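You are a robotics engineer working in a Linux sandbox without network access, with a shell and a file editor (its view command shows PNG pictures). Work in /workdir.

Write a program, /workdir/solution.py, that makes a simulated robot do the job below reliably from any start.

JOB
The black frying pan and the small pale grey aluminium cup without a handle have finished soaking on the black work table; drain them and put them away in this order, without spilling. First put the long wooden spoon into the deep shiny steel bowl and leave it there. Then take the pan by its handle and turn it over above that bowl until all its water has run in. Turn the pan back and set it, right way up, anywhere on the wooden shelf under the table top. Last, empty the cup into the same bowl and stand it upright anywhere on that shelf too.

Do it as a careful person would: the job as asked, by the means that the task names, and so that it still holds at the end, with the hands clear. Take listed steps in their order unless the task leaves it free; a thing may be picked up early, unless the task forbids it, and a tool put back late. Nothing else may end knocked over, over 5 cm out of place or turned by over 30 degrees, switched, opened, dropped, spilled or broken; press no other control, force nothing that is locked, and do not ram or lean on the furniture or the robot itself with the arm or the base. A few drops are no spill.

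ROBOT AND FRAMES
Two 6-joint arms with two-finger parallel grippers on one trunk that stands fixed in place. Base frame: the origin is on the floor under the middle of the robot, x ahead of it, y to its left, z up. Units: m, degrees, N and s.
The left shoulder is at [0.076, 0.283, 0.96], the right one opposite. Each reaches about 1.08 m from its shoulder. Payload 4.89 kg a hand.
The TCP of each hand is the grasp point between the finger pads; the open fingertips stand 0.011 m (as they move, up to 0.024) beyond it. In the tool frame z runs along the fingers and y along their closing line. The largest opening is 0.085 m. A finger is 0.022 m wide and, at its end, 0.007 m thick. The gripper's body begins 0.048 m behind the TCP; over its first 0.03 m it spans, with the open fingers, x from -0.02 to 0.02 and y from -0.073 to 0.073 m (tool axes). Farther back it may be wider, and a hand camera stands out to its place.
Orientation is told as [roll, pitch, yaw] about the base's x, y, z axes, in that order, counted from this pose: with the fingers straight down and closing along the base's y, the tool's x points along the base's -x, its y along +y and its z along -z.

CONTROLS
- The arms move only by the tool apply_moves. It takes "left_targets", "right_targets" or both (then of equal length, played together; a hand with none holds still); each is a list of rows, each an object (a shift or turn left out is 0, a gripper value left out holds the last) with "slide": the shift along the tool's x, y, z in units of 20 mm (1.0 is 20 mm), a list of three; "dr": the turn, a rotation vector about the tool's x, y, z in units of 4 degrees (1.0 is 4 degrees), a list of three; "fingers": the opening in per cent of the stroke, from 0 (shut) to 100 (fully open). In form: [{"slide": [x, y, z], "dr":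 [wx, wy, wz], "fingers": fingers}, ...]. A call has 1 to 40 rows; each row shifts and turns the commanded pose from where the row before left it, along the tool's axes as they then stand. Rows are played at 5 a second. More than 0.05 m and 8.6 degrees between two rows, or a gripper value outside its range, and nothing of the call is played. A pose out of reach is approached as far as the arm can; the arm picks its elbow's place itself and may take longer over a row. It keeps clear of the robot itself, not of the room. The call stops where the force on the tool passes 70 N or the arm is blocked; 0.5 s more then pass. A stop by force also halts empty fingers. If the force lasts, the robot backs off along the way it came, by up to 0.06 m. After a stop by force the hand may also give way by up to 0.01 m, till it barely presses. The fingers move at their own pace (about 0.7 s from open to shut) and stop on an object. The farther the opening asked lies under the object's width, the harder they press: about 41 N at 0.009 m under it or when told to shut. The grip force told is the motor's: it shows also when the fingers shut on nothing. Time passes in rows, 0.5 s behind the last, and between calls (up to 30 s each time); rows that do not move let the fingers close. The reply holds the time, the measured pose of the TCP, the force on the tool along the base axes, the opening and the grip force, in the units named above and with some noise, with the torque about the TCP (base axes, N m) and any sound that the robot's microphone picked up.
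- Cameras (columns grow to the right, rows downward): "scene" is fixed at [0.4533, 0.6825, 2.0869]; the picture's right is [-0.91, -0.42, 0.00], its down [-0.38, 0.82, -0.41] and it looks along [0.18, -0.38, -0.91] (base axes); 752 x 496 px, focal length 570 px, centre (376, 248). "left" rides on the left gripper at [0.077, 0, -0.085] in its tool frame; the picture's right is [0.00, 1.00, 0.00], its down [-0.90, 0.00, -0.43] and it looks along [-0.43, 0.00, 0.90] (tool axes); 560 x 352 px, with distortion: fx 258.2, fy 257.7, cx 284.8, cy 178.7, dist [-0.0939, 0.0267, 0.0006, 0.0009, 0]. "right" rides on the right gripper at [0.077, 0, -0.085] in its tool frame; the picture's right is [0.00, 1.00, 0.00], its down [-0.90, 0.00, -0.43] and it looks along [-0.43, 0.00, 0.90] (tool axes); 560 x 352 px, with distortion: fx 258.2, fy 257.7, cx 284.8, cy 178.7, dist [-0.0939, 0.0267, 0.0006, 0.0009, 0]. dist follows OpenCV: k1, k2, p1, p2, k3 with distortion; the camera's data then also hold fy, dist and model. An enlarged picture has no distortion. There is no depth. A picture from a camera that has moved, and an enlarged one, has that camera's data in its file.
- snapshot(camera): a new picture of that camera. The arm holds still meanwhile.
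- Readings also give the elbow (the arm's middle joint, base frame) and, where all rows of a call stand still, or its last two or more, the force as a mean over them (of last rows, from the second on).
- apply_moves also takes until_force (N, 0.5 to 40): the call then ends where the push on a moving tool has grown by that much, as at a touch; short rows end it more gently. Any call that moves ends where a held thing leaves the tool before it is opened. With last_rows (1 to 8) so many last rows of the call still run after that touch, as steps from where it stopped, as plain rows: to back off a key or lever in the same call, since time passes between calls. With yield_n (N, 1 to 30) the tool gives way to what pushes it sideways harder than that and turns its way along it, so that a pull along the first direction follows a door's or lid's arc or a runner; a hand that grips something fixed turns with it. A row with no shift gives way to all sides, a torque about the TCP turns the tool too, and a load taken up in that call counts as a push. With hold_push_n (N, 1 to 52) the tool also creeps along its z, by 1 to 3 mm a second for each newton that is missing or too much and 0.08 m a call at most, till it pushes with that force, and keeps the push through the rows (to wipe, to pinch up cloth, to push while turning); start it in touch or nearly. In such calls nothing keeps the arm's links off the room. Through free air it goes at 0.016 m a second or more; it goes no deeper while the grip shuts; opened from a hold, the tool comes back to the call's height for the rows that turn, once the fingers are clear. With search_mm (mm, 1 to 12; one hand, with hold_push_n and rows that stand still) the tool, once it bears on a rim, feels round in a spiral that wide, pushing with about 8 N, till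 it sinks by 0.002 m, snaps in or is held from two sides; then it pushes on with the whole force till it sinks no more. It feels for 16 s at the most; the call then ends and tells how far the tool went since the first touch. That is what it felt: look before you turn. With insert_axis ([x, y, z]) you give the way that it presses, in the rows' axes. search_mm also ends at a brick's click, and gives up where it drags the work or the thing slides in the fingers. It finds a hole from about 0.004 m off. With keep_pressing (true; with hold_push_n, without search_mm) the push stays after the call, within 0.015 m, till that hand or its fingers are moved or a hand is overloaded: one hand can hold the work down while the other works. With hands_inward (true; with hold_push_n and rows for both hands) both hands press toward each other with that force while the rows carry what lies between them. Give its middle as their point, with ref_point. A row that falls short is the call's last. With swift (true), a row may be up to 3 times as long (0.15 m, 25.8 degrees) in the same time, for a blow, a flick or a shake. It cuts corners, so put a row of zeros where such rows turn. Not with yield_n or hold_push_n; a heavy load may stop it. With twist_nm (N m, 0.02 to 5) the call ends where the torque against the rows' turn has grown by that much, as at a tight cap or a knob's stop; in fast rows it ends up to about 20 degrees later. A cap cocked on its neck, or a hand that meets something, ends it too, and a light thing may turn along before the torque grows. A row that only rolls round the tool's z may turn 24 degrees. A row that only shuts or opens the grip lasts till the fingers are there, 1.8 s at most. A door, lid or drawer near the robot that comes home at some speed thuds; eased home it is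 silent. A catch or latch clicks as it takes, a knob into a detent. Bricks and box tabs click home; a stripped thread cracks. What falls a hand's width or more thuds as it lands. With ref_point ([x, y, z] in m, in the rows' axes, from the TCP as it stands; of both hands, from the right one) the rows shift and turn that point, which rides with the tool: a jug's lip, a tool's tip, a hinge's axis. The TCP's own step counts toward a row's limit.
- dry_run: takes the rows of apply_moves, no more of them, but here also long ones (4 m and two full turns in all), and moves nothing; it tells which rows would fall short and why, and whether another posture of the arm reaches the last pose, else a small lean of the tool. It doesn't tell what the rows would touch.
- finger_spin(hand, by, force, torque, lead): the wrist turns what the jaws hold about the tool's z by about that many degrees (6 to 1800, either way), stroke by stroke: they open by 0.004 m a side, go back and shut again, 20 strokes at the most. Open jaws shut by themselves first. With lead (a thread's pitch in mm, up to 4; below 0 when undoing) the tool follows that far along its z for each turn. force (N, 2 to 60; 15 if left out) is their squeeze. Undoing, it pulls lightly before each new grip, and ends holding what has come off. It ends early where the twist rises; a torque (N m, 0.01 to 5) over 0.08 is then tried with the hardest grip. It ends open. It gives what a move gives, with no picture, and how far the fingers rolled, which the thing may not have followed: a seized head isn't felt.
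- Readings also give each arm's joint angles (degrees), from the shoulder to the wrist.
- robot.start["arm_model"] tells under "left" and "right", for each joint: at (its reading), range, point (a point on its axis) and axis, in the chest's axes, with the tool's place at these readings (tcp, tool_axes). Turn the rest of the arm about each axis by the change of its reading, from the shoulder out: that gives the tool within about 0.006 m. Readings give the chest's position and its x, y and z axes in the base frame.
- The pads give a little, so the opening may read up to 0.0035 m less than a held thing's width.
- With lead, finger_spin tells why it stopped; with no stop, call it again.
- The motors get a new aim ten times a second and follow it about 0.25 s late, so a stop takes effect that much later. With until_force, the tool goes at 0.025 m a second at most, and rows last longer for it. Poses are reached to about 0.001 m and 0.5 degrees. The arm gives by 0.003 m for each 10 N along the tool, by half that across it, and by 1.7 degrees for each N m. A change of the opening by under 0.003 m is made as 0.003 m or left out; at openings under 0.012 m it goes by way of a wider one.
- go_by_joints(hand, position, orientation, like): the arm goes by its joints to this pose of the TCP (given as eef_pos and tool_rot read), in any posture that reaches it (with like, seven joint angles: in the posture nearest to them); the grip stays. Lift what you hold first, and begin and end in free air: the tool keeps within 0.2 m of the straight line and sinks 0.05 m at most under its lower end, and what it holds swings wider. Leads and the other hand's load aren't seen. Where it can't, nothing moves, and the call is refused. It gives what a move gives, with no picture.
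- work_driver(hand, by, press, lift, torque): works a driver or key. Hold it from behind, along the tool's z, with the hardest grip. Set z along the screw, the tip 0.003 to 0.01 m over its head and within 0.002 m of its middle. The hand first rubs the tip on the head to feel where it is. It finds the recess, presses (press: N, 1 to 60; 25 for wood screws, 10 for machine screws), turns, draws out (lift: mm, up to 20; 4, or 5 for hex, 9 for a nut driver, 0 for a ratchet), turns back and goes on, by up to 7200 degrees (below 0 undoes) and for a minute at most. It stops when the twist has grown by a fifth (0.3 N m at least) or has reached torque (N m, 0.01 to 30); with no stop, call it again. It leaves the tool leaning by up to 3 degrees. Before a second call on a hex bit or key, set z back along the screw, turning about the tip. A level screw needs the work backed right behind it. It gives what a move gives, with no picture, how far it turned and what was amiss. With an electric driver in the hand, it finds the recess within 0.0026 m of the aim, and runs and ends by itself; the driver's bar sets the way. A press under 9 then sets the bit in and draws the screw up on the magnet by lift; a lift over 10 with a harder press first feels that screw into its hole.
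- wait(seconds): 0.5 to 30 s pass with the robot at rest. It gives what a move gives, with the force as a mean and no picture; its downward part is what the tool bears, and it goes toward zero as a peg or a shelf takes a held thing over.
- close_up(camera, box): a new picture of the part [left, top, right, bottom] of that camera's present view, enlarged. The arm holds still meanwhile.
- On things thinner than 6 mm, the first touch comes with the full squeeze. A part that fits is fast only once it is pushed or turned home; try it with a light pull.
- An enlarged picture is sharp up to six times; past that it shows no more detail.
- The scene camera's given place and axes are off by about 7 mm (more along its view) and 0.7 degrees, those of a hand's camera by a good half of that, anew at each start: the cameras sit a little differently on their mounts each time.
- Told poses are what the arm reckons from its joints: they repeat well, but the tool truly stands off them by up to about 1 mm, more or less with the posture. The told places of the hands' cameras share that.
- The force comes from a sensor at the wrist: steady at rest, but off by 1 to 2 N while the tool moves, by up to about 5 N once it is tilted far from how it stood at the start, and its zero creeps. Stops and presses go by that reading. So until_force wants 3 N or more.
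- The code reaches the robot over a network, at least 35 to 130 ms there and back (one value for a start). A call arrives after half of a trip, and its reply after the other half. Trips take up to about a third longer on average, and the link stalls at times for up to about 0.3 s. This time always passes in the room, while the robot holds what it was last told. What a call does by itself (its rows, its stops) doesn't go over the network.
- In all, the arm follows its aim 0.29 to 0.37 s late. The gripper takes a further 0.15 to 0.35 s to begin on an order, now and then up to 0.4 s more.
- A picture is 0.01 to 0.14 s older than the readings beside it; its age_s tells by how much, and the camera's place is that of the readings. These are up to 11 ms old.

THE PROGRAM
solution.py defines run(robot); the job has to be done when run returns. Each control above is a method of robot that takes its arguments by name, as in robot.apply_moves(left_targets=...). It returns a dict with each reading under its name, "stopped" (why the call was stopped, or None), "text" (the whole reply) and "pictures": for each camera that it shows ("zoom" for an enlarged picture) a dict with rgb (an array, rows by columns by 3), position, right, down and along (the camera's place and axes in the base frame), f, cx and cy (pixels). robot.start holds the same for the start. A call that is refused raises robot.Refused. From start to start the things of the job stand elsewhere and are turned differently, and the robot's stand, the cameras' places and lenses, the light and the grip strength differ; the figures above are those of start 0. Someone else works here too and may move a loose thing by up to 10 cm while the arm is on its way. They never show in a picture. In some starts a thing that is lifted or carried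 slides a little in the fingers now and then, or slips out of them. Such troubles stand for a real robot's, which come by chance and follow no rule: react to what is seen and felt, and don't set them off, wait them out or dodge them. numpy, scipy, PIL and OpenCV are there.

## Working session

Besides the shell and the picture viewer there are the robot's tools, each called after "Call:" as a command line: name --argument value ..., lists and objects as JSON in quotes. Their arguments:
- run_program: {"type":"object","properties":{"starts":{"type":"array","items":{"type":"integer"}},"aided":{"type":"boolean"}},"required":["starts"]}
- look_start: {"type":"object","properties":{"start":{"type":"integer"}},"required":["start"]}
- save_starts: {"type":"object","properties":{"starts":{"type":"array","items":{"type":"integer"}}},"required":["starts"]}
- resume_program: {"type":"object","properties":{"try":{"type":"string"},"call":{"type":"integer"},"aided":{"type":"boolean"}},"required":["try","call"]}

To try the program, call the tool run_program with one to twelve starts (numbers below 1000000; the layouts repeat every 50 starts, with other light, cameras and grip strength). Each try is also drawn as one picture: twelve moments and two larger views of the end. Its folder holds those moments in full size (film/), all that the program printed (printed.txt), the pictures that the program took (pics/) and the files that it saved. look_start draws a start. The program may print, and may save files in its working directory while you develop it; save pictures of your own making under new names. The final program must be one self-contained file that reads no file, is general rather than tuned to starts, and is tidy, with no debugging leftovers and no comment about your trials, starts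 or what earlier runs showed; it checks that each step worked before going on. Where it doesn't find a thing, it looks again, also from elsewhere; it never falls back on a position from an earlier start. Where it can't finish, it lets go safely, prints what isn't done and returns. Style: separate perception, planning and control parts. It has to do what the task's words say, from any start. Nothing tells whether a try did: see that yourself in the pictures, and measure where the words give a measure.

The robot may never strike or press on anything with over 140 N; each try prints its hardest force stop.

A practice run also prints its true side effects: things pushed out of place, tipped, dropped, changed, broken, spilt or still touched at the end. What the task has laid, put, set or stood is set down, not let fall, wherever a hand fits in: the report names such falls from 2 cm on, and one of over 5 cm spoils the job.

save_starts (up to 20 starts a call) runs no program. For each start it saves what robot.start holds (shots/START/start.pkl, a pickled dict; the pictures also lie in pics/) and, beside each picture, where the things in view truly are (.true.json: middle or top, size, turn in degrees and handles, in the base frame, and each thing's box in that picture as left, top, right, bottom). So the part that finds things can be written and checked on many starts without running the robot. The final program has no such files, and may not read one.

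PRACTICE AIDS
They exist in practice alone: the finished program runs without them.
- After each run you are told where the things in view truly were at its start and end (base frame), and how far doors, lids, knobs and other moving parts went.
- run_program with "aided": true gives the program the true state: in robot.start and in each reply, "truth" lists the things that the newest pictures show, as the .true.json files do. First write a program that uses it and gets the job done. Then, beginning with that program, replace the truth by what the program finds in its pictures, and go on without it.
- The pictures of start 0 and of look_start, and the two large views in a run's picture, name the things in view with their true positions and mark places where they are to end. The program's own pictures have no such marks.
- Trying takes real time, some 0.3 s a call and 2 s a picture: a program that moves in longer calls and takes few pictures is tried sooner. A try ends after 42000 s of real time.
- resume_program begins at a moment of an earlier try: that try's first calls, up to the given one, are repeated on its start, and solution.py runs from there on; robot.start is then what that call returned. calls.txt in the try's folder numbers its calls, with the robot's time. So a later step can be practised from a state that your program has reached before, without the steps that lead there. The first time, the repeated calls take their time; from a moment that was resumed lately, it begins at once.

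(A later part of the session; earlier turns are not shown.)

```bash
cd /workdir; cat src/f_job.py
```

```text
# ================================================================================================
# The job
# ================================================================================================
# The range of openings that each hand reads while it has a proper hold.
SPOON_HOLD, CUP_HOLD, WALL_HOLD = {LEFT: (0.006, 0.018)}, {LEFT: (0.05, 0.083)}, {LEFT: (-0.005, 0.01)}
PINCH_HOLD, PAN_HOLD = {LEFT: (0.017, 0.04)}, {RIGHT: (0.012, 0.04), LEFT: (0.012, 0.04)}
# How wide the jaws come at a thing and leave it.
WALL_OPENING, HANDLE_OPENING, WIDE_OPENING = 0.03, 0.046, 0.055
TRIES, NEAR = 4, 0.45


class Job:
    """The steps of the job. A step that meets trouble lets go, and is begun again with a new look."""

    def __init__(self, robot):
        self.robot, self.control = robot, Control(robot)
        self.cameras = Cameras(robot, self.control)
        self.planner = Planner(robot.start, self.control.aims)
        self.room, self.aims = self.planner.room, self.control.aims
        self.places, self.scene_places, self.spoon_heading = {}, {}, None
        self.load, self.hold, self.grips, self.engaged = None, {}, {}, {}
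        self.drained, self.unladen, self.gripped, self.slip = set(), 0.0, None, None

    def attempt(self, step):
        for _ in range(TRIES):
            try:
                step()
                return True
            except (Trouble, self.robot.Refused) as trouble:
                print(f'Trouble: {trouble}')
                self.recover()
        return False

    def recover(self):
        """Put back what is still held, and take the hands clear."""
        for action in (self.put_back, self.let_go):
            try:
                action()
            except (Trouble, self.robot.Refused) as trouble:
                print(f'Trouble: {trouble}')

    def put_back(self):
        if self.control.loaded and any(self.control.holds(side, widths) for side, widths in self.hold.items()):
            try:
                self.control.go_back()
            finally:
                self.control.lower_to_touch(0.01, 3)

    # --- Looking ---------------------------------------------------------------------------------
    def note(self, thing, pose):
        self.places[thing] = pose
        if thing is not SPOON:
            self.room.add_vessel(thing, pose)
        if thing is BOWL and self.spoon_heading is not None:
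            self.room.add_spoon(spoon_in_bowl(pose, self.spoon_heading, SPOON_REST))

    def on_table(self, vessel):
        return place(self.places[vessel])[2] > TABLE_TOP

    def view(self, camera, target, of_load=False):
        """A new picture, less what the arms and a carried vessel cover."""
        view = self.cameras.view(camera, target)
        if view is not None:
            for side in set(BOTH) - {camera}:
                view.hide_spheres(*self.room.arm_spheres(side), target)
            if self.load in (PAN, CUP) and not of_load:
                view.hide(carry_points(self.held(), body(self.load)))
        return view

    def sees(self, vessel, *cameras):
        """Whether one of these cameras shows the vessel. A distant look only corrects its place where it has moved."""
        known = self.places[vessel]
        standing_about = {thing: pose for thing, pose in self.places.items() if thing is not self.load}
        for camera in cameras:
            view = self.view(camera, place(known))
            pose = view and find_vessel([view], vessel, known, standing_about)
            if pose is None:
                continue
            earlier = [known]
            if camera == SCENE:
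                earlier.append(self.scene_places.get(vessel, known))
                self.scene_places[vessel] = pose
            near = np.linalg.norm(view.eye - place(pose)) < NEAR
            if near or all(displacement(vessel, before, pose) > MOVED for before in earlier):
                self.note(vessel, pose)
            return True
        return False

    def has_moved(self, vessel, *cameras):
        known = self.places[vessel]
        return self.sees(vessel, *cameras) and displacement(vessel, known, self.places[vessel]) > MOVED

    def confirm(self, vessel, camera):
        known = self.places[vessel]
        if not self.sees(vessel, camera) or displacement(vessel, known, self.places[vessel]) > MOVED:
            raise Trouble(f'the {vessel.name} is not where it was')

    def looks(self, side, target, distance, dips=(75, 55)):
        """Take a hand's camera to one viewpoint after the other."""
        for pose in islice(self.planner.viewpoints(side, target, distance, dips), 3):
            self.fly(side, pose, STROKE)
            yield

    def find(self, vessel, side, distance=0.36, dips=(75, 55)):
        middle = place(self.places[vessel] @ shift(0.05 if vessel is PAN else 0.0))
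        if not any(self.sees(vessel, side) for _ in self.looks(side, middle, distance, dips)):
            raise Trouble(f'the {vessel.name} is not to be seen')

    def watch_bowl(self):
        """Post the right hand where it sees the bowl."""
        self.fly(RIGHT, self.planner.lookout(self.places[BOWL]), STROKE)
        if not self.sees(BOWL, RIGHT, SCENE):
            self.find(BOWL, RIGHT)
            self.fly(RIGHT, self.planner.lookout(self.places[BOWL]))

    # --- Handling --------------------------------------------------------------------------------
    def fly(self, side, goal, opening=None, ignore=()):
        if max(np.divide(difference(self.aims[side], goal), (0.002, 1))) > 1:
            self.control.follow(self.planner.transit(side, goal, ignore=ignore), BRISK, opening)

    def set_wrist(self, flipped):
        """Change the left arm's posture, high up before the table."""
        arm = self.planner.arms[LEFT]
        poses = {False: shift(self.planner.edge - 0.07, 0.45, 1.3) @ FINGERS_DOWN,
                 True: shift(self.planner.edge - 0.02, 0.4, 1.25) @ turn(Z, -15) @ CUP_GRIP}
        arm.flipped = self.control.flipped(LEFT)
        if arm.flipped != flipped:
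            self.fly(LEFT, poses[arm.flipped])
            arm.flipped = flipped
            self.control.go_by_joints(LEFT, poses[flipped], arm.joints(poses[flipped][None])[0])
            if self.control.flipped(LEFT) != flipped:
                raise Trouble('the left wrist did not turn over')

    def take(self, thing, pose, grips, hold, opening):
        """Feel the last stretch towards the thing at this pose, and grip it."""
        self.engaged = {side: opening for side in grips}
        if self.control.feel_towards({side: pose @ grip for side, grip in grips.items()}, 6):
            raise Trouble('a hand met something on its way')
        if hold is PAN_HOLD:
            self.control.set_opening(BOTH, 0.034)
        self.load, self.hold, self.grips = thing, hold, dict(grips)
        self.control.grip(tuple(hold))
        self.unladen = self.control.weight()
        self.check_hold()

    def check_hold(self):
        for side, widths in self.hold.items():
            if not self.control.holds(side, widths):
                raise Trouble(f'the {side} hand has no proper hold')

    def held(self):
        """The pose of what is held."""
        return self.aims[LEFT] @ inverse(self.grips[LEFT])

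    def carry(self, path, pace):
        self.control.follow(holding(path, self.grips), pace)
        self.check_hold()

    def carry_to(self, goal, pace):
        self.carry(straight(self.held(), goal), pace)

    def let_go(self, distance=STAND_OFF):
        """Open, keep in mind where the thing was left or lost, and back off."""
        engaged, load, self.engaged, self.load = self.engaged, self.load, {}, None
        if load is not None:
            self.note(load, self.held() if load is SPOON else standing(load, self.held()))
            self.control.release(max(engaged.values()))
        if engaged:
            self.control.go({side: self.aims[side] @ shift(z=-distance) for side in engaged}, CAREFUL)

    def within_reach(self, pour):
        """The pour, with its tilt cut where the robot would not go that far."""
        for tilt in np.arange(pour.tilt, 99, -6):
            poses = pour.poses(self.places[BOWL], np.linspace(0, tilt + 3, 36))
            if self.control.reaches({side: poses @ grip for side, grip in self.grips.items()}):
                return replace(pour, tilt=tilt)
        raise Trouble(f'the {self.load.name} cannot be turned over here')

    def pour(self, pour, pace_back):
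        """Turn the held vessel over, easing out how far it has slipped on the way, let it run dry and turn it back."""
        pour, bowl, steps_so_far = self.within_reach(pour), self.places[BOWL], len(self.control.way_back)
        poses = pour.poses(bowl, pour.tilts(ROWS_PER_SECOND))
        for first in range(1, len(poses), ROWS_PER_CALL):
            astray, run = straight(inverse(poses[first - 1]) @ self.held(), np.eye(4)), poses[first:first + ROWS_PER_CALL]
            run = run @ astray(np.sin(np.minimum(np.arange(1, len(run) + 1) / 8, np.pi / 2)) ** 2)
            self.control.play_all({side: run @ grip for side, grip in self.grips.items()})
            self.check_hold()
            if self.load is PAN and self.held()[2, 2] > np.cos(np.radians(45)):
                self.locate_held_pan()
        self.control.wait(1.5)
        self.drained.add(self.load)
        self.carry(pour.way_back(bowl), pace_back)
        del self.control.way_back[steps_so_far:]

    def feel_down(self, depth, force):
        if not self.control.lower_to_touch(depth, force):
            raise Trouble(f'the {self.load.name} found nothing to stand on')

    def set_cup_down(self):
        self.carry_to(moved(standing(CUP, self.held()), 0.02 * Z), CAREFUL)
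        self.feel_down(0.05, 3)
        self.let_go(0.1)

    def set_pan_down(self):
        """The pan may touch with its nose first, so the hands sink on till they no longer bear it."""
        self.feel_down(OVER_SPOT + 0.03, 5)
        for _ in range(24):
            if self.control.weight() - self.unladen < 4:
                self.engaged = dict.fromkeys(BOTH, WIDE_OPENING)
                return self.let_go()
            self.carry_to(moved(self.held(), -0.0025 * Z), CREEPING)
        raise Trouble('the shelf does not take the pan over')

    # --- Steps -----------------------------------------------------------------------------------
    def survey(self):
        """Find the table's edge, the vessels and the spoon, looking down with both hands."""
        for number, (x, ys) in enumerate(((0.55, (0.5, -0.03)), (0.5, (0.7, -0.15)), (0.55, (0.25, -0.3)))):
            self.control.go({side: shift(x, y, 1.3) @ FINGERS_DOWN for side, y in zip(BOTH, ys)}, BRISK, STROKE)
            views = [self.cameras.hand(side) for side in BOTH]
            self.planner.edge = self.planner.edge or find_table_edge(views[0])
            if self.planner.edge is None:
                continue
            middle, reach = (self.planner.edge + 0.14, np.mean(ys)), (0.135, 0.75)
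            for vessel in (PAN, BOWL, CUP):
                if vessel not in self.places:
                    pose = find_vessel(views, vessel, shift(*middle, TABLE_TOP + vessel.height), self.places, reach)
                    if pose is not None:
                        self.note(vessel, pose)
            spoon = find_lying_spoon(views, middle, reach, self.places[PAN]) if PAN in self.places else None
            if spoon is not None:
                self.note(SPOON, spoon)
            if len(self.places) == 4:
                self.cameras.errors[SCENE] = aim_error(self.cameras.whole_scene, self.places)
                return self.room.add_table(self.planner.edge)
        raise Trouble('not all things are to be seen')

    def survey_shelf(self):
        """Find the free part of the shelf, looking under the table's edge."""
        self.watch_bowl()
        for aside in (0.1, -0.1, 0.25):
            eye = shift(self.planner.edge - 0.14, place(self.places[PAN])[1] + aside, TABLE_TOP - 0.01)
            self.fly(LEFT, eye @ turn(Y, -20) @ FINGERS_DOWN)
            self.planner.shelf = find_shelf(self.cameras.hand(LEFT), self.planner.edge)
            if self.planner.shelf is not None:
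                return self.room.add_shelf(self.planner.shelf)
        raise Trouble('the shelf is not to be seen')

    def find_spoon(self):
        """The views that show the spoon lying about; none where it is in the bowl."""
        middle = place(self.places[SPOON] @ shift(SPOON_LENGTH / 2)) * (1, 1, 0) + (TABLE_TOP + PAN.height) * Z
        for _ in self.looks(LEFT, middle, 0.4):
            views = [self.cameras.hand(LEFT)]
            if self.sees_spoon_in_bowl(views, np.arange(0.0, 360, 3)):
                return []
            spoon = find_lying_spoon(views, middle, 0.3, self.places[PAN])
            if spoon is not None:
                self.note(SPOON, spoon)
                return views
        raise Trouble('the spoon is not to be seen')

    def sees_spoon_in_bowl(self, views, headings):
        bowl = self.places[BOWL]
        spoon = find_spoon_in_bowl([*views, self.view(RIGHT, place(bowl))], bowl, self.places[PAN], headings)
        if spoon is not None:
            self.spoon_heading = heading(spoon)
            self.note(BOWL, bowl)
        return spoon is not None

    def put_spoon_into_bowl(self):
        self.set_wrist(False)
        self.sees(BOWL, RIGHT, SCENE)
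        views = self.find_spoon()
        if views:
            self.lower_spoon_into_bowl(self.pick_spoon(views))
            self.let_go(0.1)
            headings = heading(self.places[SPOON]) + np.arange(-30, 31, 3)
            if not self.sees_spoon_in_bowl([self.cameras.hand(LEFT)], headings) and self.find_spoon():
                raise Trouble('the spoon is not in the bowl')

    def pick_spoon(self, views):
        """Come down on the spoon, looking again on the way, and lift it. Tells which way it is to lean in the bowl."""
        spoon = self.places[SPOON]
        self.planner.choose_pan_grips(self.places)
        grip, angle = self.planner.spoon_place(spoon, spoon_grips(spoon), self.places)
        self.fly(LEFT, spoon @ grip @ shift(z=-SPOON_RISE), HANDLE_OPENING, ('low things',))
        for stand_off in (0.05, None):
            views.append(self.cameras.hand(LEFT))
            seen = fit_spoon(views[-1:], spoon[None])
            if seen is None or difference(seen @ grip, spoon @ grip)[0] > 2 * MOVED:
                raise Trouble('the spoon is not where it was')
            agreed = fit_spoon(views, seen[None])
            spoon = seen if agreed is None else agreed
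            if stand_off:
                self.engaged = {LEFT: HANDLE_OPENING}
                self.control.go({LEFT: spoon @ grip @ shift(z=-stand_off)}, CAREFUL)
        self.take(SPOON, spoon, {LEFT: grip}, SPOON_HOLD, HANDLE_OPENING)
        self.carry_to(moved(spoon, SPOON_RISE * Z), CARRYING)
        return angle

    def lower_spoon_into_bowl(self, angle):
        for _ in range(TRIES):
            goal = spoon_in_bowl(self.places[BOWL], angle, SPOON_LEAN)
            load = carry_points(inverse(self.grips[LEFT]), np.outer(np.linspace(0, SPOON_LENGTH, 8), X))
            self.control.follow(self.planner.transit(LEFT, moved(goal, SPOON_RISE * Z) @ self.grips[LEFT], load), CARRYING)
            self.check_hold()
            if not self.has_moved(BOWL, RIGHT, SCENE):
                self.carry_to(moved(goal, 0.03 * Z), CAREFUL)
                self.control.lower_to_touch(0.045, 3)
                if not self.has_moved(BOWL, RIGHT, SCENE):
                    return self.check_hold()
                self.carry_to(moved(goal, SPOON_RISE * Z), CAREFUL)
            _, angle = self.planner.spoon_place(self.places[SPOON], [self.grips[LEFT]], self.places)
        raise Trouble('the bowl does not stay in its place')

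    def turn_pan(self):
        """Slide the pan round on the table till both hands have room at its handle."""
        self.set_wrist(False)
        self.watch_bowl()
        for needed in np.linspace(0.011, TIGHT, TRIES):
            self.find(PAN, LEFT)
            for vessel in (BOWL, CUP):
                self.sees(vessel, RIGHT, SCENE)
            self.planner.choose_pan_grips(self.places)
            if least(self.planner.lifting_margins(self.places[PAN])) > needed:
                return
            grip, _ = self.planner.pan_slide(self.places)
            self.fly(LEFT, self.places[PAN] @ grip @ shift(z=-OVER_HANDLE), WIDE_OPENING, ('low things',))
            self.confirm(PAN, LEFT)
            self.control.go({LEFT: self.places[PAN] @ grip @ shift(z=-0.05)}, CAREFUL)
            self.take(PAN, self.places[PAN], {LEFT: grip}, PINCH_HOLD, WIDE_OPENING)
            self.carry(self.planner.pan_slide(self.places)[1], SLIDING)
            self.let_go(0.1)
        raise Trouble('the pan does not come within reach of both hands')

    def locate_held_pan(self):
        """Make up for the give of the arms, and for how far the pan has slipped between the pads."""
        pan = pan_in_hands(*self.gripped, {side: self.control.pose(side) for side in BOTH})
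        view = self.view(SCENE, place(pan), of_load=True)
        slip = view and pan_slip(view, pan)
        self.slip = self.slip if slip is None else slip
        self.grips = {side: inverse(pan @ self.slip) @ self.aims[side] for side in BOTH}

    def lift_pan(self):
        """Grip the handle with both hands and raise the pan."""
        pan, grips = self.places[PAN], self.planner.pan_grips
        self.set_wrist(True)
        for side, grip in grips.items():
            self.fly(side, pan @ grip @ shift(z=-STAND_OFF), HANDLE_OPENING)
        if self.has_moved(PAN, SCENE):
            raise Trouble('the pan is not where it was')
        self.take(PAN, pan, grips, PAN_HOLD, HANDLE_OPENING)
        self.gripped, self.slip = (pan, {side: self.control.pose(side) for side in BOTH}), np.eye(4)
        pivot = shift(*handle_point(0.175))
        self.carry_to(moved(pan, 0.025 * Z) @ pivot @ turn(Y, 2.5) @ inverse(pivot), CREEPING)
        if self.control.weight() - self.unladen < 3:
            raise Trouble('the pan has not come up')
        self.locate_held_pan()
        self.carry_to(moved(pan, 0.035 * Z), CREEPING)

    def drain_pan(self):
        self.sees(BOWL, SCENE)
        for _ in range(TRIES):
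            pour = self.planner.pan_pour(self.grips, self.places[BOWL])
            start = pour.poses(self.places[BOWL], [0])[0]
            self.carry(self.planner.pan_to_bowl(self.grips, self.held(), moved(start, OVER_SPOON * Z)), STEADY)
            if not self.has_moved(BOWL, SCENE, RIGHT):
                self.locate_held_pan()
                self.carry_to(start, STEADY)
                if not self.has_moved(BOWL, SCENE):
                    self.locate_held_pan()
                    self.pour(pour, TWO_HANDED)
                    self.locate_held_pan()
                    return self.carry_to(moved(start, 0.04 * Z), CAREFUL)
        raise Trouble('the bowl does not stay in its place')

    def carry_pan_to_shelf(self):
        """Should the handle's end slip from the right hand, the left one carries the empty pan on."""
        route = self.planner.pan_to_shelf(self.grips, self.held())
        try:
            self.carry(route, TWO_HANDED)
        except Trouble:
            if self.control.holds(RIGHT, PAN_HOLD[RIGHT]):
                raise
            self.hold = {LEFT: PAN_HOLD[LEFT]}
            self.check_hold()
            self.control.set_opening([RIGHT], WIDE_OPENING)
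            self.carry(rest_of(route, self.held()), STEADY)

    def drain_and_shelve_pan(self):
        if self.on_table(PAN):
            self.turn_pan()
            self.lift_pan()
            if PAN not in self.drained:
                self.drain_pan()
            self.carry_pan_to_shelf()
            self.set_pan_down()
        try:
            self.find(PAN, RIGHT, 0.5, (35, 45, 25))
        except Trouble as trouble:
            print(f'The shelf has taken the pan over, but {trouble}')

    def fetch_cup(self):
        """Take the cup by its wall and stand it where the hand can come at it from the side."""
        self.set_wrist(False)
        self.find(CUP, LEFT)
        grip, spot = self.planner.cup_fetch(self.places[CUP], self.places[BOWL])
        self.fly(LEFT, self.places[CUP] @ grip @ shift(z=-0.11), WALL_OPENING, ('low things',))
        self.confirm(CUP, LEFT)
        self.control.go({LEFT: self.places[CUP] @ grip @ shift(z=-0.04)}, CAREFUL)
        self.take(CUP, self.places[CUP], {LEFT: grip}, WALL_HOLD, WALL_OPENING)
        self.carry(self.planner.cup_route(self.grips, self.held(), moved(spot, OVER_SPOT * Z)), STEADY)
        self.set_cup_down()
        self.confirm(CUP, LEFT)

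    def lift_cup(self):
        self.watch_bowl()
        if not self.sees(CUP, SCENE, RIGHT):
            self.find(CUP, RIGHT)
            self.watch_bowl()
        if self.planner.cup_approach(self.places[CUP])[1] < 0.012:
            self.fetch_cup()
        self.set_wrist(True)
        facing = turn(Z, self.planner.cup_approach(self.places[CUP])[0])

        def cup():
            return shift(*place(self.places[CUP])) @ facing
        self.fly(LEFT, moved(cup() @ CUP_GRIP @ shift(z=-0.11), 0.06 * Z), STROKE)
        self.confirm(CUP, LEFT)
        self.engaged = {LEFT: STROKE}
        self.control.go({LEFT: cup() @ CUP_GRIP @ shift(z=-0.06)}, CAREFUL)
        self.confirm(CUP, LEFT)
        self.take(CUP, cup(), {LEFT: CUP_GRIP}, CUP_HOLD, STROKE)
        self.carry_to(moved(cup(), 0.03 * Z), STEADY)

    def look_at_cup_in_hand(self):
        grip = cup_grip_now(self.cameras.hand(LEFT), self.aims[LEFT], CUP_GRIP)
        if grip is not None:
            self.grips[LEFT] = grip

    def drain_cup(self):
        self.look_at_cup_in_hand()
        for _ in range(TRIES):
            pour = self.planner.cup_pour(self.grips, self.held(), self.places[BOWL])
            start = pour.poses(self.places[BOWL], [0])[0]
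            self.carry(self.planner.cup_route(self.grips, self.held(), start), STEADY)
            self.look_at_cup_in_hand()
            if not self.has_moved(BOWL, RIGHT, SCENE):
                self.carry_to(start, STEADY)
                return self.pour(pour, CARRYING)
        raise Trouble('the bowl does not stay in its place')

    def drain_and_shelve_cup(self):
        if self.on_table(CUP):
            self.lift_cup()
            if CUP not in self.drained:
                self.drain_cup()
            self.carry(self.planner.cup_to_shelf(self.grips, self.held()), CARRYING)
            self.look_at_cup_in_hand()
            self.set_cup_down()
        if not self.sees(CUP, LEFT):
            self.find(CUP, LEFT, 0.35, (30, 40))


def run(robot):
    job = Job(robot)
    steps_in_order = (('find the things', job.survey), ('find the shelf', job.survey_shelf),
                      ('put the spoon into the bowl', job.put_spoon_into_bowl),
                      ('drain the pan and set it on the shelf', job.drain_and_shelve_pan),
                      ('empty the cup and stand it on the shelf', job.drain_and_shelve_cup))
    for number, (_, step) in enumerate(steps_in_order):
        if not job.attempt(step):
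            print('Not done: ' + '; '.join(name for name, _ in steps_in_order[number:]))
            return
    print('Done: the spoon is in the bowl, and the pan and the cup stand drained on the shelf.')
```

```bash
cd /workdir; nproc; (for r in 0-13 13-26 26-38 38-45 46-50; do /tmp/m.sh n $r > /tmp/mock_$r.txt 2>&1 & done; wait) > /dev/null 2>&1 &
sleep 1; cat src/a_head.py src/e_control.py
```

```text
2
"""Put the spoon into the bowl, drain the pan and the cup into it and stand both on the shelf.

The pan is too heavy for one pinch: it is slid round on the table till both hands reach its handle.
Parts: geometry, perception, planning, control, and the job that joins them.
Poses are 4 x 4 matrices in the base frame; lengths are in m and angles in degrees.
"""
from contextlib import contextmanager, suppress
from dataclasses import dataclass, replace
from itertools import islice, product

import cv2
import numpy as np
from scipy.interpolate import BSpline, PchipInterpolator
from scipy.ndimage import gaussian_filter1d
from scipy.optimize import least_squares
from scipy.spatial.transform import Rotation

# Measures of the furniture and of the things. A vessel's frame lies in the middle of its rim, z up,
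# the pan's x along its handle. The spoon's frame lies at the tip of its head, x along its shaft.
TABLE_TOP, TABLE_THICKNESS = 0.928, 0.04
SHELF_TOP, SHELF_THICKNESS = 0.425, 0.03
SPOON_LENGTH, SPOON_RADIUS = 0.299, 0.006
HANDLE_END, HANDLE_SLOPE = 0.316, 12.0
BOTH = LEFT, RIGHT = 'left', 'right'
SCENE = 'scene'
STROKE = 0.085


@dataclass(frozen=True)
class Vessel:
    name: str
    radius: float
    foot_radius: float
    height: float


PAN = Vessel('pan', 0.140, 0.100, 0.048)
BOWL = Vessel('bowl', 0.085, 0.035, 0.101)
CUP = Vessel('cup', 0.042, 0.020, 0.080)


class Trouble(Exception):
    """A step that can't be done."""


# ================================================================================================
# Geometry
# ================================================================================================
X, Y, Z = np.eye(3)
FINGERS_DOWN = np.diag([-1.0, 1.0, -1.0, 1.0])
inverse = np.linalg.inv


def shift(x=0.0, y=0.0, z=0.0):
    """Pose of a shift; arrays give arrays of poses."""
    offset = np.stack(np.broadcast_arrays(x, y, z), -1)
    pose = np.tile(np.eye(4), offset.shape[:-1] + (1, 1))
    pose[..., :3, 3] = offset
    return pose


def turn(axis, degrees):
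    """Pose of a turn about a unit axis; an array of angles gives an array of poses."""
    return spin(np.multiply.outer(np.radians(degrees), axis))


def spin(rotation_vector):
    pose = np.tile(np.eye(4), np.shape(rotation_vector)[:-1] + (1, 1))
    pose[..., :3, :3] = Rotation.from_rotvec(rotation_vector).as_matrix()
    return pose


CAMERA = shift(0.077, 0, -0.085) @ turn(Y, -25.5) @ turn(Z, 90)


def place(pose):
    return pose[..., :3, 3]


def heading(pose):
    return np.degrees(np.arctan2(pose[..., 1, 0], pose[..., 0, 0]))


def moved(pose, offset):
    """The pose shifted along the base axes."""
    return shift(*offset) @ pose


def carry_points(poses, points):
    return points @ np.swapaxes(poses[..., :3, :3], -1, -2) + poses[..., None, :3, 3]


def unit(vectors):
    return vectors / np.linalg.norm(vectors, axis=-1, keepdims=True)


def ring(radius, z=0.0, count=24):
    angle = np.linspace(0, 2 * np.pi, count, endpoint=False)
    return np.c_[radius * np.cos(angle), radius * np.sin(angle), np.full(count, z)]


def handle_point(reach):
    """Point on the handle's axis at this distance from the pan's middle, in the pan's frame."""
    return np.array([reach, 0, 0.003 + (reach - 0.185) * np.tan(np.radians(HANDLE_SLOPE))])


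def steps(poses):
    """Shifts and rotation vectors (degrees) from each pose to the next, in the axes of the former."""
    change = inverse(poses[:-1]) @ poses[1:]
    return place(change), np.degrees(Rotation.from_matrix(change[:, :3, :3]).as_rotvec())


def difference(a, b):
    """Distance and angle between two poses."""
    return tuple(np.linalg.norm(part) for part in steps(np.array([a, b])))


def displacement(vessel, a, b):
    """How far a vessel lies from one pose to the other, at its middle or at its handle."""
    points = np.array([(0, 0, 0), handle_point(0.2) * (vessel is PAN)])
    return np.linalg.norm(carry_points(a, points) - carry_points(b, points), axis=1).max()


def standing(vessel, pose):
    """The vessel upright on the table or the shelf, whichever lies under this pose."""
    x, y, z = place(pose)
    return shift(x, y, vessel.height + (TABLE_TOP if z > TABLE_TOP else SHELF_TOP)) @ turn(Z, heading(pose))


def straight(start, end):
    """Path from one pose to another. A path maps fractions from 0 to 1 to poses."""
    turn_by = Rotation.from_matrix(end[:3, :3] @ start[:3, :3].T).as_rotvec()

    def path(fractions):
        poses = spin(np.outer(fractions, turn_by)) @ start
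        poses[:, :3, 3] = place(start) + np.outer(fractions, place(end) - place(start))
        return poses
    return path


def curve(corners):
    """Function of fractions that runs from the first row to the last and rounds the rows between."""
    degree = min(2, len(corners) - 1)
    knots = np.r_[[0.0] * degree, np.linspace(0, 1, len(corners) - degree + 1), [1.0] * degree]
    return BSpline(knots, np.array(corners, float), degree)


def rounded(corners):
    """Path along corners of (x, y, z, heading, pitch, roll)."""
    line = curve(corners)

    def path(fractions):
        x, y, z, angle, pitch, roll = line(fractions).T
        return shift(x, y, z) @ turn(Z, angle) @ turn(Y, pitch) @ turn(X, roll)
    return path


def corner(pose, near=0.0):
    """A pose as a corner, with the heading that lies within half a turn of near."""
    roll, pitch, angle = Rotation.from_matrix(pose[:3, :3]).as_euler('xyz', degrees=True)
    return np.r_[place(pose), (angle - near + 180) % 360 - 180 + near, pitch, roll]


def rest_of(path, pose):
    """What is left of a path from its pose nearest to this one."""
    fractions = np.linspace(0, 1, 400)
    done = fractions[np.abs(path(fractions) - pose).sum((1, 2)).argmin()]
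    return lambda fractions: path(done + (1 - done) * fractions)


def holding(path, grips):
    """The motion (a path for each hand) that takes a gripped thing along a path."""
    return {side: lambda fractions, grip=grip: path(fractions) @ grip for side, grip in grips.items()}


def sampled(path, count=12):
    return path(np.linspace(0, 1, count))


# ================================================================================================
# Control
# ================================================================================================
@dataclass(frozen=True)
class Pace:
    """Top speed (m/s), top rate of turn (degrees/s) and the time taken to reach them."""
    speed: float
    turning: float
    ramp: float


BRISK = Pace(0.22, 38, 0.5)
CAREFUL = Pace(0.07, 20, 0.6)
CARRYING = Pace(0.2, 30, 0.9)
TWO_HANDED = Pace(0.1, 16, 1.2)
STEADY = Pace(0.08, 12, 2.0)
SLIDING = Pace(0.015, 5, 1.6)
CREEPING = Pace(0.012, 4, 1.2)
ROWS_PER_SECOND, ROWS_PER_CALL = 5, 40


def timed(motion, pace):
    """Cut a motion into runs of poses, one for each call, that start and end gently."""
    fractions = np.linspace(0, 1, 200)
    sizes = [np.linalg.norm(part, axis=1) / top for path in motion.values()
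             for part, top in zip(steps(path(fractions)), (pace.speed, pace.turning))]
    clock = np.r_[0, np.cumsum(np.max(sizes, axis=0) + 1e-6)]
    calls = int(np.ceil(clock[-1] / (ROWS_PER_CALL / ROWS_PER_SECOND - pace.ramp)))
    share = clock[-1] / calls
    ramp = min(pace.ramp, np.sqrt(share * pace.ramp))
    count = min(ROWS_PER_CALL, int(np.ceil((max(share, ramp) + ramp) * ROWS_PER_SECOND)))
    time = (np.arange(count) + 0.5) / ROWS_PER_SECOND
    progress = np.cumsum(np.sin(np.pi / 2 * np.minimum(1, np.minimum(time, time[::-1]) / ramp)) ** 2)
    runs = [np.interp((call + progress / progress[-1]) * share, clock, fractions) for call in range(calls)]
    return [{side: path(run) for side, path in motion.items()} for run in runs]


def targets(paths, opening=None):
    """The rows that take each hand from the first of its poses through the others."""
    fingers = {} if opening is None else {'fingers': 100 * opening / STROKE}
    return {f'{side}_targets': [{'slide': (slide / 0.02).tolist(), 'dr': (rotation / 4).tolist(), **fingers}
                                for slide, rotation in zip(*steps(path))] for side, path in paths.items()}


class Control:
    """Both arms with their grippers. Aims are the poses that the hands were last told."""

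    def __init__(self, robot):
        self.robot, self.reading = robot, robot.start
        self.aims = {side: self.pose(side) for side in BOTH}
        self.loaded, self.way_back = (), []

    def read(self, side, name):
        return np.array(self.reading[f'{side}_{name}'])

    def pose(self, side):
        pose = shift(*self.read(side, 'eef_pos'))
        pose[:3, :3] = Rotation.from_euler('xyz', self.read(side, 'tool_rot'), degrees=True).as_matrix()
        return pose @ FINGERS_DOWN

    def paths(self, moves):
        """The poses with the start of their rows put first. A loaded arm sags, so its rows start from its aim."""
        return {side: np.concatenate([[self.aims[side] if side in self.loaded else self.pose(side)], poses])
                for side, poses in moves.items()}

    def reaches(self, moves):
        return 'fall short' not in self.robot.dry_run(**targets(self.paths(moves)))['text']

    def play(self, moves, opening=None, **options):
        """One row for each pose; tells whether all were played without a stop."""
        paths = self.paths(moves)
        sags = {side: inverse(self.pose(side)) @ path[0] for side, path in paths.items()}
        self.reading = self.robot.apply_moves(**targets(paths, opening), **options)
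        stopped, short = self.reading['stopped'], 'out of reach' in self.reading['text']
        for side, poses in moves.items():
            self.aims[side] = self.pose(side) @ sags[side] if stopped or short else poses[-1]
        if set(moves) == set(self.loaded):
            played = np.argmin(sum(np.abs(path - self.aims[side]).sum((1, 2)) for side, path in paths.items()))
            self.way_back.append({side: path[:played][::-1] for side, path in paths.items()})
        if short:
            raise Trouble('an arm cannot follow its way')
        return not stopped

    def play_all(self, moves, opening=None):
        for first in range(0, max(map(len, moves.values())), ROWS_PER_CALL):
            if not self.play({side: poses[first:first + ROWS_PER_CALL] for side, poses in moves.items()}, opening):
                raise Trouble(self.reading['stopped'])
        for side in moves:
            distance, angle = difference(self.aims[side], self.pose(side))
            if distance > 0.025 or angle > 7:
                self.aims[side] = self.pose(side)
                raise Trouble(f'the {side} arm fell short of its goal')

    def follow(self, motion, pace, opening=None):
        for moves in timed(motion, pace):
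            self.play_all(moves, opening)

    def go(self, goals, pace, opening=None):
        self.follow({side: straight(self.aims[side], goal) for side, goal in goals.items()}, pace, opening)

    def go_by_joints(self, side, goal, joints):
        angles = Rotation.from_matrix((goal @ FINGERS_DOWN)[:3, :3]).as_euler('xyz', degrees=True)
        self.reading = self.robot.go_by_joints(hand=side, position=place(goal).tolist(),
                                               orientation=angles.tolist(), like=np.insert(joints, 2, 0).tolist())
        self.aims[side] = self.pose(side)
        if self.reading['stopped']:
            raise Trouble(self.reading['stopped'])

    def flipped(self, side):
        return bool(self.read(side, 'joint angles')[5] < 0)

    def feel_towards(self, goals, force):
        """Go slowly until the push has grown by this force; tells whether it did."""
        count = int(max(difference(self.aims[side], goal)[0] for side, goal in goals.items()) / 0.004) + 2
        moves = {side: sampled(straight(self.aims[side], goal), count)[1:] for side, goal in goals.items()}
        return not self.play(moves, until_force=force)

    def lower_to_touch(self, depth, force):
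        return self.feel_towards({side: moved(self.aims[side], -depth * Z) for side in self.loaded}, force)

    def go_back(self):
        """Take what is held back along the way that it came."""
        for moves in self.way_back[::-1]:
            self.play_all(moves)

    def set_opening(self, sides, opening):
        rows = [{'fingers': 100 * opening / STROKE}]
        self.reading = self.robot.apply_moves(**{f'{side}_targets': rows for side in sides})

    def grip(self, sides):
        """Shut the jaws, one hand after the other."""
        self.loaded, self.way_back = sides, []
        for side in sides:
            self.set_opening([side], 0.0)

    def release(self, opening):
        sides, self.loaded = self.loaded, ()
        self.set_opening(sides, opening)

    def holds(self, side, widths):
        return widths[0] < self.read(side, 'opening') < widths[1] and self.read(side, 'grasp_force') > 5

    def weight(self):
        """The downward force on the loaded hands."""
        return -sum(self.read(side, 'wrist_force')[2] for side in self.loaded)

    def wait(self, seconds):
        self.reading = self.robot.wait(seconds=seconds)


class Cameras:
    """Takes pictures, and makes up for how each camera sits off its told place and tints what it sees."""

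    def __init__(self, robot, control):
        self.robot, self.control = robot, control
        self.errors, self.casts = {}, {}
        self.whole_scene = View(robot.start['pictures'][SCENE])

    def hand(self, side):
        picture = self.robot.snapshot(camera=side)['pictures'][side]
        opening = self.control.read(side, 'opening')
        if side not in self.errors:
            self.errors[side] = mount_error(HandView(picture, np.eye(4), opening))
            self.casts[side] = colour_cast(picture['rgb'])
        return HandView(picture, self.errors[side], opening, self.casts[side])

    def scene(self, target):
        """The scene camera's enlarged picture round a place, or None where that is out of its sight."""
        size = np.array(self.whole_scene.rgb.shape[1::-1])
        middle = self.whole_scene.pixels(target)
        if not (np.all(middle > 0) and np.all(middle < size)):
            return None
        half = np.minimum(self.whole_scene.scale(target) * np.array([0.45, 0.3]), size / 2)
        middle = np.clip(middle, half, size - half)
        box = np.r_[middle - half, middle + half].round().astype(int).tolist()
        return View(self.robot.close_up(camera=SCENE, box=box)['pictures']['zoom'], self.errors[SCENE])

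    def view(self, camera, target):
        return self.scene(target) if camera == SCENE else self.hand(camera)
```

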